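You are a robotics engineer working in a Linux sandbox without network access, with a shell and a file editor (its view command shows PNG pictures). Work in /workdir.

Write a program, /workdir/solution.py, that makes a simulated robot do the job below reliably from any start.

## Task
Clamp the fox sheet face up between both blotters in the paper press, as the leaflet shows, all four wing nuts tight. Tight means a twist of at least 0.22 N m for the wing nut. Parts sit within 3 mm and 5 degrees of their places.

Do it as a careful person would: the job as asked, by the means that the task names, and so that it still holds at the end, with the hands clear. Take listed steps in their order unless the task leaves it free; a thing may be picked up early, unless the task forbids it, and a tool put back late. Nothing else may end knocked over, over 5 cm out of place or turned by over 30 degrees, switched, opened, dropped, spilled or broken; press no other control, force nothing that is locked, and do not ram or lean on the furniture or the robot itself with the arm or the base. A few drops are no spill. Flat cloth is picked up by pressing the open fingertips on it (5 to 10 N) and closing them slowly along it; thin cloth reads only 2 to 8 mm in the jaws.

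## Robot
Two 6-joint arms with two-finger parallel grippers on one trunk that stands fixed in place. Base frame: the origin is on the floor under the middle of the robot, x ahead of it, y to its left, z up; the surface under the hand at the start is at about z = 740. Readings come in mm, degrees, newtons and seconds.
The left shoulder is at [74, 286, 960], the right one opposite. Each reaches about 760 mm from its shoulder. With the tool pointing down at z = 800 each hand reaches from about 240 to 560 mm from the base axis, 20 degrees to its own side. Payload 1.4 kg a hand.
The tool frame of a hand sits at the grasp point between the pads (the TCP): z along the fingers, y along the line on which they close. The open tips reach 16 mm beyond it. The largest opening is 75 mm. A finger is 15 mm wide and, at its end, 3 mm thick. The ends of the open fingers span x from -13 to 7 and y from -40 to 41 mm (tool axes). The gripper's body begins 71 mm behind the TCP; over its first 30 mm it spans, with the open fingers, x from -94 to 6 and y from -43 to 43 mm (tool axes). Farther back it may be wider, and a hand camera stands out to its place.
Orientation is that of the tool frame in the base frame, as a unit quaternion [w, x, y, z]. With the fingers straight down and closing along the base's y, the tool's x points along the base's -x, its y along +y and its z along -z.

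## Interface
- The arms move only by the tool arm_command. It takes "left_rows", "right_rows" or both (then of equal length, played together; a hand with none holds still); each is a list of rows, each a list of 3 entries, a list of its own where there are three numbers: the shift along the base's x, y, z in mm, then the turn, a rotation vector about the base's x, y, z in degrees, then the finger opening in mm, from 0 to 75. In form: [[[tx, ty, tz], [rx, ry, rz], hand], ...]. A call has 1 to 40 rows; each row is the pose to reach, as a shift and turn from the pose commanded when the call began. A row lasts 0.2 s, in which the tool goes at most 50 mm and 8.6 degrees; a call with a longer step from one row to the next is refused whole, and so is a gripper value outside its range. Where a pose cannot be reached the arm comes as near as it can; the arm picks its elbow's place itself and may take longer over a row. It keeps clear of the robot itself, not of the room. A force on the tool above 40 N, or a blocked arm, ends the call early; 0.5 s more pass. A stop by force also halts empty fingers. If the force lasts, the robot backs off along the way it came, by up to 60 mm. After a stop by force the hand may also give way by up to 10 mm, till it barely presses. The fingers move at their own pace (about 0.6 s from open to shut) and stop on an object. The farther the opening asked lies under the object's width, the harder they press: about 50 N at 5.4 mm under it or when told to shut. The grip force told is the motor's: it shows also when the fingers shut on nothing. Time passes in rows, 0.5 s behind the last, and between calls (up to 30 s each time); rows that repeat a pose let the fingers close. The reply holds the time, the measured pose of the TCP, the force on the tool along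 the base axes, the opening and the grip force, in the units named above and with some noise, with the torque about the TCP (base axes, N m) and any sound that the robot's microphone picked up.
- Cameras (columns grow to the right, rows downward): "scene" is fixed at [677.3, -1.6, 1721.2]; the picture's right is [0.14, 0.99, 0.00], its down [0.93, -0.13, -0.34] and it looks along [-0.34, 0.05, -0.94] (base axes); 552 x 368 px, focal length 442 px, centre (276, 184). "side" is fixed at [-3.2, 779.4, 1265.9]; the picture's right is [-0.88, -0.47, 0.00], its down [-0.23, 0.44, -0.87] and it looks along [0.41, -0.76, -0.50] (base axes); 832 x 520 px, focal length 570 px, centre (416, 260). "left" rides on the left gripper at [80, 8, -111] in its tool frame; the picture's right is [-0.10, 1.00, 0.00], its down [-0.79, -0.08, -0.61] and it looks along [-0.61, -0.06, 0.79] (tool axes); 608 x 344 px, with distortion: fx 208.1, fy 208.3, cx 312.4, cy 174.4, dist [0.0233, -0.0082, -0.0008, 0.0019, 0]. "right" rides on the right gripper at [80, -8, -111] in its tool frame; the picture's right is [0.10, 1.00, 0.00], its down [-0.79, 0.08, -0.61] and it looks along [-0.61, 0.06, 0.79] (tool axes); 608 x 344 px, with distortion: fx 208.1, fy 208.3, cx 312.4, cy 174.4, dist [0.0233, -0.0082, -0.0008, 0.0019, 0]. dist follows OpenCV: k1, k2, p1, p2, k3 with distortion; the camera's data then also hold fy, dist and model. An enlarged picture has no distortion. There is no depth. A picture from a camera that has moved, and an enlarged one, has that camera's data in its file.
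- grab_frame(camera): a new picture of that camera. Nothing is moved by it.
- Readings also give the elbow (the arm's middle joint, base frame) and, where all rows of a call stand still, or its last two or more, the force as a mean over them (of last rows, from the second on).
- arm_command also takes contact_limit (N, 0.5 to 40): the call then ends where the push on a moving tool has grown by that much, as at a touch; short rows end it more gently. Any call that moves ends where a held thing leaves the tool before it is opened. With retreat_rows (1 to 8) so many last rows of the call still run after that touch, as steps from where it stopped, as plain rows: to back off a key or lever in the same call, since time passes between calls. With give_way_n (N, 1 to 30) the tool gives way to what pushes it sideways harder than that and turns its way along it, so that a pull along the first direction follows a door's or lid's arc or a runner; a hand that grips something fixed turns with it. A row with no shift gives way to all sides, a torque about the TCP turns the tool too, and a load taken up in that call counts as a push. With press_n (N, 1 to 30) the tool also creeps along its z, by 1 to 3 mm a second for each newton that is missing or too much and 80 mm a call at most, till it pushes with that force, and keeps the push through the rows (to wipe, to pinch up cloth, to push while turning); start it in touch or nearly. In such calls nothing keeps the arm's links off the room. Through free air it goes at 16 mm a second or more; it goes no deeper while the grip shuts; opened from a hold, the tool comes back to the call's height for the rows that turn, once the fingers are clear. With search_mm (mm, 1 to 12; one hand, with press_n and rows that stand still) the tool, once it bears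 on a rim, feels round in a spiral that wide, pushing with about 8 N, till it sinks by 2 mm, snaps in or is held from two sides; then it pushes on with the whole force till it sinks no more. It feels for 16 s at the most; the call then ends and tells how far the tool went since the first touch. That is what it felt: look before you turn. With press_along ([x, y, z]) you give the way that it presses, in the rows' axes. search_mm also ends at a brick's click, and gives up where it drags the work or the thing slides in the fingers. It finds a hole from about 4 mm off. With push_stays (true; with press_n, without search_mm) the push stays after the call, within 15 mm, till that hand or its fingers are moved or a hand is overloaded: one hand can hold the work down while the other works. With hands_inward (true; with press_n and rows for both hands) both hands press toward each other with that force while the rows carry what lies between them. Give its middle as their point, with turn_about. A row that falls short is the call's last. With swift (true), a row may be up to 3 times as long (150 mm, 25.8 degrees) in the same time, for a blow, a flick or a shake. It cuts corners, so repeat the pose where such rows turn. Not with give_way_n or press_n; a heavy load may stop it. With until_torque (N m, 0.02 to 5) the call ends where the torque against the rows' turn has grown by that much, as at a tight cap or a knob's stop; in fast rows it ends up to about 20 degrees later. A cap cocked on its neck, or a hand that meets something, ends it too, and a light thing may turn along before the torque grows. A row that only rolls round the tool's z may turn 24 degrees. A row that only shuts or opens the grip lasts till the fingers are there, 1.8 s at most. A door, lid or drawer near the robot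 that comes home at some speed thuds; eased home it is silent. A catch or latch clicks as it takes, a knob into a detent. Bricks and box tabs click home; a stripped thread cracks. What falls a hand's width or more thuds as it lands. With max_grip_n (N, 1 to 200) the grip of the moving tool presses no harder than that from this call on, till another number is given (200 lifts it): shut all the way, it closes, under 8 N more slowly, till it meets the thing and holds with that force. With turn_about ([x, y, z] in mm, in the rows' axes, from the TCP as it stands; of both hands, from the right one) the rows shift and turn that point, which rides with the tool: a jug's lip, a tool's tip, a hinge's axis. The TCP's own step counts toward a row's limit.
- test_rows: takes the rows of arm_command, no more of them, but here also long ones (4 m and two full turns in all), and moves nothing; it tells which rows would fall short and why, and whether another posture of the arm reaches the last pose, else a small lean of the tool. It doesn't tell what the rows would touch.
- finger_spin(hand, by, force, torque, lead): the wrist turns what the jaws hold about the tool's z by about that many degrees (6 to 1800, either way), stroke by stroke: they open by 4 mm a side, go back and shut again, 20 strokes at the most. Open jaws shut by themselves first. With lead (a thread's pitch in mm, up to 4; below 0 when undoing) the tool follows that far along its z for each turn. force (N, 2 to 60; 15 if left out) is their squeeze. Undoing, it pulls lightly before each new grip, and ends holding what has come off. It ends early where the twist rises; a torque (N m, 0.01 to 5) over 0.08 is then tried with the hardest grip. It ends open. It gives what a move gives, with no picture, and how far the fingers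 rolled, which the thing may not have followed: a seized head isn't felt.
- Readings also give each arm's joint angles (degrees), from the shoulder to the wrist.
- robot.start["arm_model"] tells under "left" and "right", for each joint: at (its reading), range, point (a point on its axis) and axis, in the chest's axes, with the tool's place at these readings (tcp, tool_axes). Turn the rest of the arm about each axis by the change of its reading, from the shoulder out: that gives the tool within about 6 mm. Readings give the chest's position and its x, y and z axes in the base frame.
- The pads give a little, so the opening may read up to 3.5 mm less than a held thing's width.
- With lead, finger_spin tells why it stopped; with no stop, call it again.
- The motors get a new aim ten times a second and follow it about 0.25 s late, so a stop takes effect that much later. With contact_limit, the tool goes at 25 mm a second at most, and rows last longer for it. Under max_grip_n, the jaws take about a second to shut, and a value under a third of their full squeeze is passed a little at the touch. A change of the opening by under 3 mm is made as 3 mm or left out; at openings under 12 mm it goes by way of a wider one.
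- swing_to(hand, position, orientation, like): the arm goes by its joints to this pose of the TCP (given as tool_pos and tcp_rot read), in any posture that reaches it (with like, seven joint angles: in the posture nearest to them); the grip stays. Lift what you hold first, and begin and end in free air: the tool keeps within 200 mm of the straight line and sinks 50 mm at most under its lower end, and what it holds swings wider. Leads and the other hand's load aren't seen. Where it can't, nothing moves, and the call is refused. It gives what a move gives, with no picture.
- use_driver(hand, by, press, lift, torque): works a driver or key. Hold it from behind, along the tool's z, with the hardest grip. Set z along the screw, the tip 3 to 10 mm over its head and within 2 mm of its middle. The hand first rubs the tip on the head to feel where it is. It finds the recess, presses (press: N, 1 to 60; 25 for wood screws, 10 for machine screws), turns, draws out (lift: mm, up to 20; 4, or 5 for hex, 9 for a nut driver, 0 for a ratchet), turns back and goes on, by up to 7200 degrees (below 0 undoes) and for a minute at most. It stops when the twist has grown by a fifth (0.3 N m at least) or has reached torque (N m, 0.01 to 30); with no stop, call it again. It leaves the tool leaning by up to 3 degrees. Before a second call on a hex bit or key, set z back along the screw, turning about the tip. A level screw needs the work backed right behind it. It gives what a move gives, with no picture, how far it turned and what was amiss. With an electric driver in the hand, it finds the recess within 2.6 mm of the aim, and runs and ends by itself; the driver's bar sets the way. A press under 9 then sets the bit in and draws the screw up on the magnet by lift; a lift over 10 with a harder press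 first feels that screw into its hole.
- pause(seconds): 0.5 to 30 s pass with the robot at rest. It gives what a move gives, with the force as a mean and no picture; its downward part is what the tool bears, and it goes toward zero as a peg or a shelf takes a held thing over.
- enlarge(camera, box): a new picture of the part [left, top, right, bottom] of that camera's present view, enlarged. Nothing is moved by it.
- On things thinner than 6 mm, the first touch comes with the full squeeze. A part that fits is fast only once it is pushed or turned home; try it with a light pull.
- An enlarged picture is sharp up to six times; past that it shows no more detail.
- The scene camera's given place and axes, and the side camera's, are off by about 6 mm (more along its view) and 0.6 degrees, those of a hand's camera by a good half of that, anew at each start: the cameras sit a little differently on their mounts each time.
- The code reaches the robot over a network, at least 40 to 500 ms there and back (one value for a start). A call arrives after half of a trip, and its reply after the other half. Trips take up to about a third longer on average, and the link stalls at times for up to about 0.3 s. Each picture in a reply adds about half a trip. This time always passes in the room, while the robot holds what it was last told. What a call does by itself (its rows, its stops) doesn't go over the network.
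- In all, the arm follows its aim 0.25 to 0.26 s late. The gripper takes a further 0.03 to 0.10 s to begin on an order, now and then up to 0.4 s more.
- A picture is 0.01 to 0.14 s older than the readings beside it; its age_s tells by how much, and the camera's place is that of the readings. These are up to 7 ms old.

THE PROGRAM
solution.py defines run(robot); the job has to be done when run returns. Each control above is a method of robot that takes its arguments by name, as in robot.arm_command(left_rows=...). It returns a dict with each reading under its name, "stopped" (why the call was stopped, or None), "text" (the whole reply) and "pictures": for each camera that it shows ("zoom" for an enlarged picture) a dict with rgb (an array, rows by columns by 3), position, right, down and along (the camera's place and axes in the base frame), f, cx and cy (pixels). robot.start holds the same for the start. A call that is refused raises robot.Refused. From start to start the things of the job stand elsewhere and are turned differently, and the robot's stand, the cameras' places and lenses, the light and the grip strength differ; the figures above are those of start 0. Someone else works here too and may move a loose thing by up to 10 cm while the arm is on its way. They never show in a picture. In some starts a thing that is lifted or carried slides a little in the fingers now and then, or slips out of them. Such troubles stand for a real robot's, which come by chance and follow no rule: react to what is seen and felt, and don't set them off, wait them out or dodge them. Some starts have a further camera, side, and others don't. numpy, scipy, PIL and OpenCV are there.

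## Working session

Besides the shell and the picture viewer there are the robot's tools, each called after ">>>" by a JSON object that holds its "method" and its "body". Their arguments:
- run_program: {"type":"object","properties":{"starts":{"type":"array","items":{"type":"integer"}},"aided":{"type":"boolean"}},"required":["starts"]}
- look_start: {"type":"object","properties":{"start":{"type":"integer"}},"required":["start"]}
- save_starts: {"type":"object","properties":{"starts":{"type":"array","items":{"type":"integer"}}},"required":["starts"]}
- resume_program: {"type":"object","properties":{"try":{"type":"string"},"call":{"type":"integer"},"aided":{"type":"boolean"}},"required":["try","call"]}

Start 0 reads:
time_s: 0.0
left_tool_pos: [270.2, 50.2, 972.9]
left_tcp_rot: [0.006, 0.002, 1.0, -0.001]
left_wrist_force: [-0.6, -0.3, 0.1]
left_wrist_torque: [-0.01, 0.01, -0.01]
left_finger_gap: 75.0
left_grip_force: 0.0
left_joint angles: [44.7, 18.0, 0.0, 85.1, 76.3, 90.4, 44.5]
left_elbow: [132.1, 229.0, 1211.0]
right_tool_pos: [289.6, -164.6, 1031.6]
right_tcp_rot: [0.001, -0.001, 1.0, 0.004]
right_wrist_force: [0.5, -0.2, 0.5]
right_wrist_torque: [-0.01, 0.04, 0.05]
right_finger_gap: 75.0
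right_grip_force: 0.0
right_joint angles: [26.1, 8.1, 0.0, 84.1, 87.5, 89.6, 26.0]
right_elbow: [110.8, -275.1, 1221.1]
chest position: [-0.0, -0.2, 960.1]
chest axes: [[1.0, 0.0, 0.0], [0.0, 1.0, 0.0], [0.0, 0.0, 1.0]]
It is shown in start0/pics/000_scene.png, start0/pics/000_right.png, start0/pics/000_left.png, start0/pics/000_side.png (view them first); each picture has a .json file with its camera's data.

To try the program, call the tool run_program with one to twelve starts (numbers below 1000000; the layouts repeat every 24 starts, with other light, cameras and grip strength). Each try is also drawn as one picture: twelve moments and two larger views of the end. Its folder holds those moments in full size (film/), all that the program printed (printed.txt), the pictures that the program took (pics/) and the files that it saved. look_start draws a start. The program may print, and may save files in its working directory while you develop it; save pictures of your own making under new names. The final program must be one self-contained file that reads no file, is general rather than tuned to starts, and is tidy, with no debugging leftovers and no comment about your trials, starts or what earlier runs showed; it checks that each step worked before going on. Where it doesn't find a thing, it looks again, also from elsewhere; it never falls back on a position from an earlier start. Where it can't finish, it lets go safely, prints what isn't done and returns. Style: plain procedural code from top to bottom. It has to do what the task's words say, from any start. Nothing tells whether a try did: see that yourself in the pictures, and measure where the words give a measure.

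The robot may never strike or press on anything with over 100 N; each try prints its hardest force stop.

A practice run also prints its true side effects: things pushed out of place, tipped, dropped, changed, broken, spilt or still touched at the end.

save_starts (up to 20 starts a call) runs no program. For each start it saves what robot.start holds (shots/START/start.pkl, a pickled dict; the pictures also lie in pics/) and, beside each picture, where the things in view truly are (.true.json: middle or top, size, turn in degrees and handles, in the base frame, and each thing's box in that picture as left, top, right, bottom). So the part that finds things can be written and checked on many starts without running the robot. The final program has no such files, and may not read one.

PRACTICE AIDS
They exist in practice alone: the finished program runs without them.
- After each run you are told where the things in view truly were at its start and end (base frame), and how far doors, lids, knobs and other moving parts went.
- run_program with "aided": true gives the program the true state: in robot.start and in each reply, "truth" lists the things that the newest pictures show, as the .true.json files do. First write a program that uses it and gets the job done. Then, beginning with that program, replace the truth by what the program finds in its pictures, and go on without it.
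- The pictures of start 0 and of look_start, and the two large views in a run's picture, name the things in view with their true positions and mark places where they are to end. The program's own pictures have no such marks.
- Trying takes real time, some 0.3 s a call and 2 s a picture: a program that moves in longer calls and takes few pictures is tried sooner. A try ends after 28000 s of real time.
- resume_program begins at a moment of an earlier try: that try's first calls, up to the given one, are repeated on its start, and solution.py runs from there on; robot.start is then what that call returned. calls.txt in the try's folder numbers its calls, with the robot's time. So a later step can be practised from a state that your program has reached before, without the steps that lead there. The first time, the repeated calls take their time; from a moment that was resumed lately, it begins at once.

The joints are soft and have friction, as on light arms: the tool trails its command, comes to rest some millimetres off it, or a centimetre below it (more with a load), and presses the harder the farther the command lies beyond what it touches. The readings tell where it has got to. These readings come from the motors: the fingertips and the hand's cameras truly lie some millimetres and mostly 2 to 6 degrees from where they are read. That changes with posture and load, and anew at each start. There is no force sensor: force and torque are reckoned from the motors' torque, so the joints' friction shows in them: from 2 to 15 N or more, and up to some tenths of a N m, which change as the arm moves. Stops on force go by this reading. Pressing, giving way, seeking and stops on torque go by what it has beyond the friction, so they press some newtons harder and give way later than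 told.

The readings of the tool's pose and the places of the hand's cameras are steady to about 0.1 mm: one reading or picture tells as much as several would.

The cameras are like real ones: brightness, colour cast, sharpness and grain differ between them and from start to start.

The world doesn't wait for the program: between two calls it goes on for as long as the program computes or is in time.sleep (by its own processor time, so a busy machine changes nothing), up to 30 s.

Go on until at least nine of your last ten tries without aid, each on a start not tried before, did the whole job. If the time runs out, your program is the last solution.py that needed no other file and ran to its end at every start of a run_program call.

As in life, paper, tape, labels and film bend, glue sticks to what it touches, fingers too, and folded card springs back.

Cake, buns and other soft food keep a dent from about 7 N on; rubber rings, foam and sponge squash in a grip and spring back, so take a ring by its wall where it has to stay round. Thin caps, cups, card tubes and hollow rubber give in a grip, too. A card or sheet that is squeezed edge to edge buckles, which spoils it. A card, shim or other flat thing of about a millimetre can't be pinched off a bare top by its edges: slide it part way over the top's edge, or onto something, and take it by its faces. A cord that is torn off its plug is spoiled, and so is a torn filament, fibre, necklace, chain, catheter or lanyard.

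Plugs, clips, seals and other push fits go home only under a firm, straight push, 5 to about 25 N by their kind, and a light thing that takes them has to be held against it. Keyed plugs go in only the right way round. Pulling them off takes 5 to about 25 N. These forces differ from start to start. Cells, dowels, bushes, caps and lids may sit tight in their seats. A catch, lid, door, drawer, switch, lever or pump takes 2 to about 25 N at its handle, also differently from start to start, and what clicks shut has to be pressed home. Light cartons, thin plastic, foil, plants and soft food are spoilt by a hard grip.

```bash
cd /workdir; ls -laR . | head -50; nproc; python3 -c "import cv2, scipy, numpy; print(cv2.__version__, scipy.__version__, numpy.__version__)"; cat start0/pics/*.json
```

```text
.:
total 16
drwxr-xr-x  4 agent agent 4096 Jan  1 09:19 .
drwxr-xr-x 22 root  root  4096 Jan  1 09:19 ..
drwxr-xr-x  2 agent agent 4096 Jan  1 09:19 pics
drwxr-xr-x  3 agent agent 4096 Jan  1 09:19 start0

./pics:
total 8
drwxr-xr-x 2 agent agent 4096 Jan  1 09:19 .
drwxr-xr-x 4 agent agent 4096 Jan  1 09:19 ..

./start0:
total 12
drwxr-xr-x 3 agent agent 4096 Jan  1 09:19 .
drwxr-xr-x 4 agent agent 4096 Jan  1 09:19 ..
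drwxr-xr-x 2 agent agent 4096 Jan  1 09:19 pics

./start0/pics:
total 1600
drwxr-xr-x 2 agent agent   4096 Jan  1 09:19 .
drwxr-xr-x 3 agent agent   4096 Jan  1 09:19 ..
-rw-r--r-- 1 agent agent    274 Jan  1  1970 000_left.json
-rw-r--r-- 1 agent agent 290637 Jan  1  1970 000_left.png
-rw-r--r-- 1 agent agent    272 Jan  1  1970 000_right.json
-rw-r--r-- 1 agent agent 275600 Jan  1  1970 000_right.png
-rw-r--r-- 1 agent agent    192 Jan  1  1970 000_scene.json
-rw-r--r-- 1 agent agent 336214 Jan  1  1970 000_scene.png
-rw-r--r-- 1 agent agent    196 Jan  1  1970 000_side.json
-rw-r--r-- 1 agent agent 702431 Jan  1  1970 000_side.png
2
4.12.0 1.16.1 2.3.5
{"position": [187.8, 59.1, 1082.9], "right": [0.1006, 0.995, -0.0032], "down": [0.7799, -0.0768, 0.6212], "along": [0.6178, -0.065, -0.7837], "f": 208.1, "cx": 312.4, "cy": 174.4, "fy": 208.3, "dist": [0.0233, -0.0082, -0.0008, 0.0019, 0], "model": "radial", "age_s": 0.018}{"position": [209.1, -174.0, 1141.5], "right": [-0.1, 0.9949, 0.0065], "down": [0.786, 0.0751, 0.6135], "along": [0.6099, 0.0664, -0.7897], "f": 208.1, "cx": 312.4, "cy": 174.4, "fy": 208.3, "dist": [0.0233, -0.0082, -0.0008, 0.0019, 0], "model": "radial", "age_s": 0.015}{"position": [677.3, -1.6, 1721.2], "right": [0.1412, 0.99, 0.0], "down": [0.9303, -0.1327, -0.3419], "along": [-0.3385, 0.0483, -0.9397], "f": 442.0, "cx": 276.0, "cy": 184.0, "age_s": 0.089}{"position": [-3.2, 779.4, 1265.9], "right": [-0.8822, -0.4709, 0.0], "down": [-0.2349, 0.4401, -0.8667], "along": [0.4081, -0.7646, -0.4988], "f": 569.6, "cx": 416.0, "cy": 260.0, "age_s": 0.106}
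```

View /workdir/start0/pics/000_scene.png

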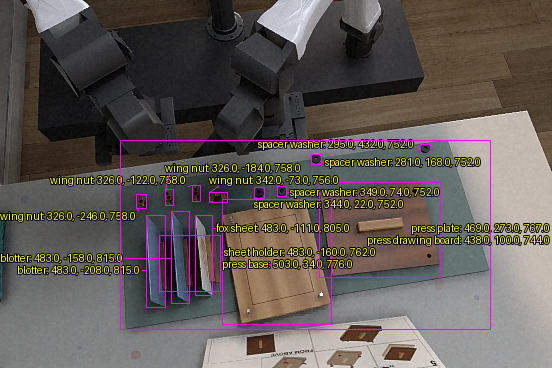

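View /workdir/start0/pics/000_side.png

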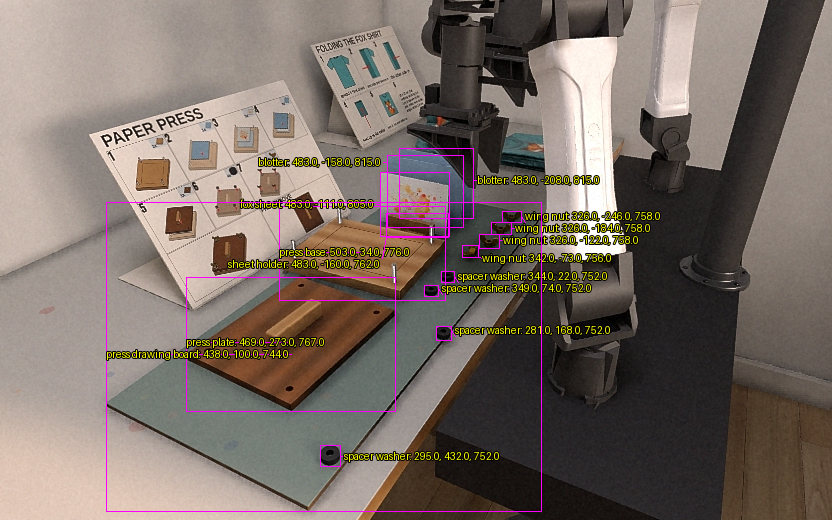

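View /workdir/start0/pics/000_left.png

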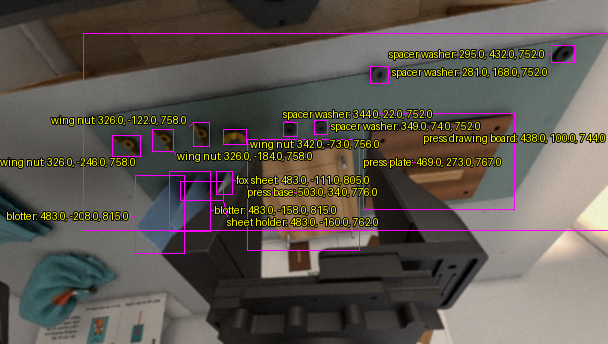

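View /workdir/start0/pics/000_right.png

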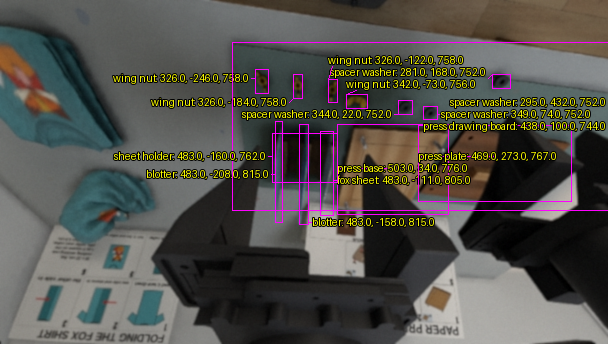

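>>> {"method": "save_starts", "body": {"starts": [0,1,2,3,4,5,6,7,8,9,10,11,12,13,14,15,16,17,18,19]}}

```text
shots/0: start.pkl, pics/000_scene.true.json, pics/000_right.true.json, pics/000_left.true.json, pics/000_side.true.json
shots/1: start.pkl, pics/000_scene.true.json, pics/000_right.true.json, pics/000_left.true.json, pics/000_side.true.json
shots/2: start.pkl, pics/000_scene.true.json, pics/000_right.true.json, pics/000_left.true.json, pics/000_side.true.json
shots/3: start.pkl, pics/000_scene.true.json, pics/000_right.true.json, pics/000_left.true.json, pics/000_side.true.json
shots/4: start.pkl, pics/000_scene.true.json, pics/000_right.true.json, pics/000_left.true.json, pics/000_side.true.json
shots/5: start.pkl, pics/000_scene.true.json, pics/000_right.true.json, pics/000_left.true.json, pics/000_side.true.json
shots/6: start.pkl, pics/000_scene.true.json, pics/000_right.true.json, pics/000_left.true.json, pics/000_side.true.json
shots/7: start.pkl, pics/000_scene.true.json, pics/000_right.true.json, pics/000_left.true.json, pics/000_side.true.json
shots/8: start.pkl, pics/000_scene.true.json, pics/000_right.true.json, pics/000_left.true.json, pics/000_side.true.json
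shots/9: start.pkl, pics/000_scene.true.json, pics/000_right.true.json, pics/000_left.true.json, pics/000_side.true.json
shots/10: start.pkl, pics/000_scene.true.json, pics/000_right.true.json, pics/000_left.true.json, pics/000_side.true.json
shots/11: start.pkl, pics/000_scene.true.json, pics/000_right.true.json, pics/000_left.true.json, pics/000_side.true.json
shots/12: start.pkl, pics/000_scene.true.json, pics/000_right.true.json, pics/000_left.true.json, pics/000_side.true.json
shots/13: start.pkl, pics/000_scene.true.json, pics/000_right.true.json, pics/000_left.true.json, pics/000_side.true.json
shots/14: start.pkl, pics/000_scene.true.json, pics/000_right.true.json, pics/000_left.true.json, pics/000_side.true.json
shots/15: start.pkl, pics/000_scene.true.json, pics/000_right.true.json, pics/000_left.true.json, pics/000_side.true.json
shots/16: start.pkl, pics/000_scene.true.json, pics/000_right.true.json, pics/000_left.true.json, pics/000_side.true.json
shots/17: start.pkl, pics/000_scene.true.json, pics/000_right.true.json, pics/000_left.true.json, pics/000_side.true.json
shots/18: start.pkl, pics/000_scene.true.json, pics/000_right.true.json, pics/000_left.true.json, pics/000_side.true.json
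shots/19: start.pkl, pics/000_scene.true.json, pics/000_right.true.json, pics/000_left.true.json, pics/000_side.true.json
```

>>> {"method": "save_starts", "body": {"starts": [20,21,22,23,24,25,26,27,28,29,30,31,32,33,34,35,36,37,38,39]}}

```text
shots/20: start.pkl, pics/000_scene.true.json, pics/000_right.true.json, pics/000_left.true.json, pics/000_side.true.json
shots/21: start.pkl, pics/000_scene.true.json, pics/000_right.true.json, pics/000_left.true.json, pics/000_side.true.json
shots/22: start.pkl, pics/000_scene.true.json, pics/000_right.true.json, pics/000_left.true.json, pics/000_side.true.json
shots/23: start.pkl, pics/000_scene.true.json, pics/000_right.true.json, pics/000_left.true.json, pics/000_side.true.json
shots/24: start.pkl, pics/000_scene.true.json, pics/000_right.true.json, pics/000_left.true.json, pics/000_side.true.json
shots/25: start.pkl, pics/000_scene.true.json, pics/000_right.true.json, pics/000_left.true.json, pics/000_side.true.json
shots/26: start.pkl, pics/000_scene.true.json, pics/000_right.true.json, pics/000_left.true.json, pics/000_side.true.json
shots/27: start.pkl, pics/000_scene.true.json, pics/000_right.true.json, pics/000_left.true.json, pics/000_side.true.json
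shots/28: start.pkl, pics/000_scene.true.json, pics/000_right.true.json, pics/000_left.true.json, pics/000_side.true.json
shots/29: start.pkl, pics/000_scene.true.json, pics/000_right.true.json, pics/000_left.true.json, pics/000_side.true.json
shots/30: start.pkl, pics/000_scene.true.json, pics/000_right.true.json, pics/000_left.true.json, pics/000_side.true.json
shots/31: start.pkl, pics/000_scene.true.json, pics/000_right.true.json, pics/000_left.true.json, pics/000_side.true.json
shots/32: start.pkl, pics/000_scene.true.json, pics/000_right.true.json, pics/000_left.true.json, pics/000_side.true.json
shots/33: start.pkl, pics/000_scene.true.json, pics/000_right.true.json, pics/000_left.true.json, pics/000_side.true.json
shots/34: start.pkl, pics/000_scene.true.json, pics/000_right.true.json, pics/000_left.true.json, pics/000_side.true.json
shots/35: start.pkl, pics/000_scene.true.json, pics/000_right.true.json, pics/000_left.true.json, pics/000_side.true.json
shots/36: start.pkl, pics/000_scene.true.json, pics/000_right.true.json, pics/000_left.true.json, pics/000_side.true.json
shots/37: start.pkl, pics/000_scene.true.json, pics/000_right.true.json, pics/000_left.true.json, pics/000_side.true.json
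shots/38: start.pkl, pics/000_scene.true.json, pics/000_right.true.json, pics/000_left.true.json, pics/000_side.true.json
shots/39: start.pkl, pics/000_scene.true.json, pics/000_right.true.json, pics/000_left.true.json, pics/000_side.true.json
```

```bash
cd /workdir; ls shots/0 shots/0/pics; cat shots/0/pics/000_scene.true.json; python3 -c "
import pickle
s=pickle.load(open('shots/0/start.pkl','rb'))
for k,v in s.items():
    if k=='pictures':
        for c,p in v.items(): print(c,{a:(b if a!='rgb' else b.shape) for a,b in p.items()})
    else: print(k,':',v)
"
```

```text
shots/0:
pics
start.pkl

shots/0/pics:
000_left.json
000_left.png
000_left.true.json
000_right.json
000_right.png
000_right.true.json
000_scene.json
000_scene.png
000_scene.true.json
000_side.json
000_side.png
000_side.true.json
{"time_s": 0.0, "things": [{"name": "press base", "centre": [503.0, 34.0, 776.0], "size": [190.0, 236.0, 57.0], "yaw": -87.0, "tilt": 0, "foot_top_z": [748.0, 805.0], "box": [222, 199, 331, 324]}, {"name": "blotter", "centre": [483.0, -158.0, 815.0], "size": [124.0, 166.0, 2.0], "yaw": 90.0, "tilt": 92, "foot_top_z": [753.0, 877.0], "box": [171, 211, 189, 303]}, {"name": "fox sheet", "centre": [483.0, -111.0, 805.0], "size": [105.0, 148.0, 1.0], "yaw": -90.0, "tilt": 88, "foot_top_z": [753.0, 858.0], "box": [195, 215, 212, 295]}, {"name": "blotter", "centre": [483.0, -208.0, 815.0], "size": [124.0, 166.0, 2.0], "yaw": 90.0, "tilt": 92, "foot_top_z": [753.0, 877.0], "box": [146, 215, 165, 307]}, {"name": "press plate", "centre": [469.0, 273.0, 767.0], "size": [190.0, 236.0, 38.0], "yaw": -3.0, "tilt": 0, "foot_top_z": [748.0, 786.0], "box": [319, 182, 440, 277]}, {"name": "spacer washer", "centre": [349.0, 74.0, 752.0], "size": [22.0, 22.0, 8.0], "yaw": 48.0, "tilt": 0, "foot_top_z":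 [748.0, 756.0], "box": [277, 186, 286, 196]}, {"name": "spacer washer", "centre": [344.0, 22.0, 752.0], "size": [22.0, 22.0, 8.0], "yaw": -143.0, "tilt": 0, "foot_top_z": [748.0, 756.0], "box": [254, 187, 264, 198]}, {"name": "spacer washer", "centre": [281.0, 168.0, 752.0], "size": [22.0, 22.0, 8.0], "yaw": 123.0, "tilt": 0, "foot_top_z": [748.0, 756.0], "box": [311, 154, 321, 164]}, {"name": "spacer washer", "centre": [295.0, 432.0, 752.0], "size": [22.0, 22.0, 8.0], "yaw": 133.0, "tilt": 0, "foot_top_z": [748.0, 756.0], "box": [420, 144, 430, 153]}, {"name": "wing nut", "centre": [342.0, -73.0, 756.0], "size": [39.0, 16.0, 21.0], "yaw": 87.0, "tilt": 90, "foot_top_z": [748.0, 764.0], "box": [209, 192, 227, 202]}, {"name": "wing nut", "centre": [326.0, -122.0, 758.0], "size": [39.0, 16.0, 21.0], "yaw": 175.0, "tilt": 0, "foot_top_z": [748.0, 769.0], "box": [192, 185, 200, 201]}, {"name": "wing nut", "centre": [326.0, -184.0, 758.0], "size": [39.0, 16.0, 21.0], "yaw": -170.0, "tilt": 0, "foot_top_z": [748.0, 769.0], "box": [165, 189, 173, 205]}, {"name": "wing nut", "centre": [326.0, -246.0, 758.0], "size": [39.0, 16.0, 21.0], "yaw": -155.0, "tilt": 0, "foot_top_z": [748.0, 769.0], "box": [136, 194, 146, 208]}, {"name": "press drawing board", "centre": [438.0, 100.0, 744.0], "size": [790.0, 320.0, 8.0], "yaw": -90.0, "tilt": 0, "foot_top_z": [740.0, 748.0], "box": [120, 140, 490, 329]}, {"name": "sheet holder", "centre": [483.0, -160.0, 762.0], "size": [140.0, 100.0, 28.0], "yaw": -90.0, "tilt": 0, "foot_top_z": [748.0, 776.0], "box": [159, 235, 220, 291]}]}stopped : None
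text : time_s: 0.0
left_tool_pos: [270.2, 50.2, 972.9]
left_tcp_rot: [0.006, 0.002, 1.0, -0.001]
left_wrist_force: [-0.6, -0.3, 0.1]
left_wrist_torque: [-0.01, 0.01, -0.01]
left_finger_gap: 75.0
left_grip_force: 0.0
left_joint angles: [44.7, 18.0, 0.0, 85.1, 76.3, 90.4, 44.5]
left_elbow: [132.1, 229.0, 1211.0]
right_tool_pos: [289.6, -164.6, 1031.6]
right_tcp_rot: [0.001, -0.001, 1.0, 0.004]
right_wrist_force: [0.5, -0.2, 0.5]
right_wrist_torque: [-0.01, 0.04, 0.05]
right_finger_gap: 75.0
right_grip_force: 0.0
right_joint angles: [26.1, 8.1, 0.0, 84.1, 87.5, 89.6, 26.0]
right_elbow: [110.8, -275.1, 1221.1]
chest position: [-0.0, -0.2, 960.1]
chest axes: [[1.0, 0.0, 0.0], [0.0, 1.0, 0.0], [0.0, 0.0, 1.0]]
time_s : 0.0
left_tool_pos : [270.2, 50.2, 972.9]
left_tcp_rot : [0.006, 0.002, 1.0, -0.001]
left_wrist_force : [-0.6, -0.3, 0.1]
left_wrist_torque : [-0.01, 0.01, -0.01]
left_finger_gap : 75.0
left_grip_force : 0.0
left_joint angles : [44.7, 18.0, 0.0, 85.1, 76.3, 90.4, 44.5]
left_elbow : [132.1, 229.0, 1211.0]
right_tool_pos : [289.6, -164.6, 1031.6]
right_tcp_rot : [0.001, -0.001, 1.0, 0.004]
right_wrist_force : [0.5, -0.2, 0.5]
right_wrist_torque : [-0.01, 0.04, 0.05]
right_finger_gap : 75.0
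right_grip_force : 0.0
right_joint angles : [26.1, 8.1, 0.0, 84.1, 87.5, 89.6, 26.0]
right_elbow : [110.8, -275.1, 1221.1]
chest position : [-0.0, -0.2, 960.1]
chest axes : [[1.0, 0.0, 0.0], [0.0, 1.0, 0.0], [0.0, 0.0, 1.0]]
scene {'position': array([ 6.7730e+02, -1.6000e+00,  1.7212e+03]), 'right': array([0.1412, 0.99  , 0.    ]), 'down': array([ 0.9303, -0.1327, -0.3419]), 'along': array([-0.3385,  0.0483, -0.9397]), 'f': 442.0, 'cx': 276.0, 'cy': 184.0, 'age_s': 0.089, 'rgb': (368, 552, 3)}
right {'position': array([ 209.1, -174. , 1141.5]), 'right': array([-0.1   ,  0.9949,  0.0065]), 'down': array([0.786 , 0.0751, 0.6135]), 'along': array([ 0.6099,  0.0664, -0.7897]), 'f': 208.1, 'cx': 312.4, 'cy': 174.4, 'fy': 208.3, 'dist': array([ 0.0233, -0.0082, -0.0008,  0.0019,  0.    ]), 'model': 'radial', 'age_s': 0.015, 'rgb': (344, 608, 3)}
left {'position': array([ 187.8,   59.1, 1082.9]), 'right': array([ 0.1006,  0.995 , -0.0032]), 'down': array([ 0.7799, -0.0768,  0.6212]), 'along': array([ 0.6178, -0.065 , -0.7837]), 'f': 208.1, 'cx': 312.4, 'cy': 174.4, 'fy': 208.3, 'dist': array([ 0.0233, -0.0082, -0.0008,  0.0019,  0.    ]), 'model': 'radial', 'age_s': 0.018, 'rgb': (344, 608, 3)}
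side {'position': array([  -3.2,  779.4, 1265.9]), 'right': array([-0.8822, -0.4709,  0.    ]), 'down': array([-0.2349,  0.4401, -0.8667]), 'along': array([ 0.4081, -0.7646, -0.4988]), 'f': 569.6, 'cx': 416.0, 'cy': 260.0, 'age_s': 0.106, 'rgb': (520, 832, 3)}
arm_model : {'left': {'at': [44.69, 18.01, 0.0, 85.14, 76.25, 90.38, 44.53], 'range': [[-148.0, 173.0], [-88.0, 118.0], [0.0, 0.0], [2.0, 175.0], [-88.0, 88.0], [2.0, 178.0], [-118.0, 118.0]], 'point': [[60.0, 300.0, -40.9], [74.2, 285.9, 0.0], [74.2, 285.9, 0.0], [132.2, 228.5, 251.1], [311.5, 51.1, 253.7], [340.2, 22.8, 180.1], [312.5, 50.5, 144.4]], 'axis': [[0.0, 0.0, -1.0], [0.7033, 0.7109, 0.0], [0.0, 0.0, 0.0], [0.7033, 0.7109, 0.0], [0.7033, 0.7109, 0.0], [0.7109, -0.7033, 0.0104], [-0.012, 0.0026, 0.9999]], 'slides': [False, False, False, False, False, False, False], 'tcp': [270.1, 50.3, 12.9], 'tool_axes': [[-0.9999, 0.0027, -0.012], [0.0028, 1.0, -0.0026], [0.012, -0.0026, -0.9999]]}, 'right': {'at': [26.12, 8.07, 0.0, 84.13, 87.48, 89.61, 25.97], 'range': [[-148.0, 173.0], [-88.0, 118.0], [0.0, 0.0], [2.0, 175.0], [-88.0, 88.0], [2.0, 178.0], [-118.0, 118.0]], 'point': [[60.0, -300.0, -40.9], [77.9, -291.2, 0.0], [77.9, -291.2, 0.0], [111.2, -274.8, 261.4], [333.1, -166.1, 311.9], [369.0, -148.5, 238.1], [333.6, -165.6, 202.6]], 'axis': [[0.0, 0.0, 1.0], [-0.4402, 0.8979, 0.0], [0.0, 0.0, 0.0], [-0.4402, 0.8979, 0.0], [-0.4402, 0.8979, 0.0], [-0.8979, -0.4402, -0.0054], [0.0019, 0.0085, -1.0]], 'slides': [False, False, False, False, False, False, False], 'tcp': [289.8, -164.6, 71.5], 'tool_axes': [[-1.0, -0.0026, -0.0019], [-0.0026, 1.0, 0.0084], [0.0019, 0.0085, -1.0]]}}
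```

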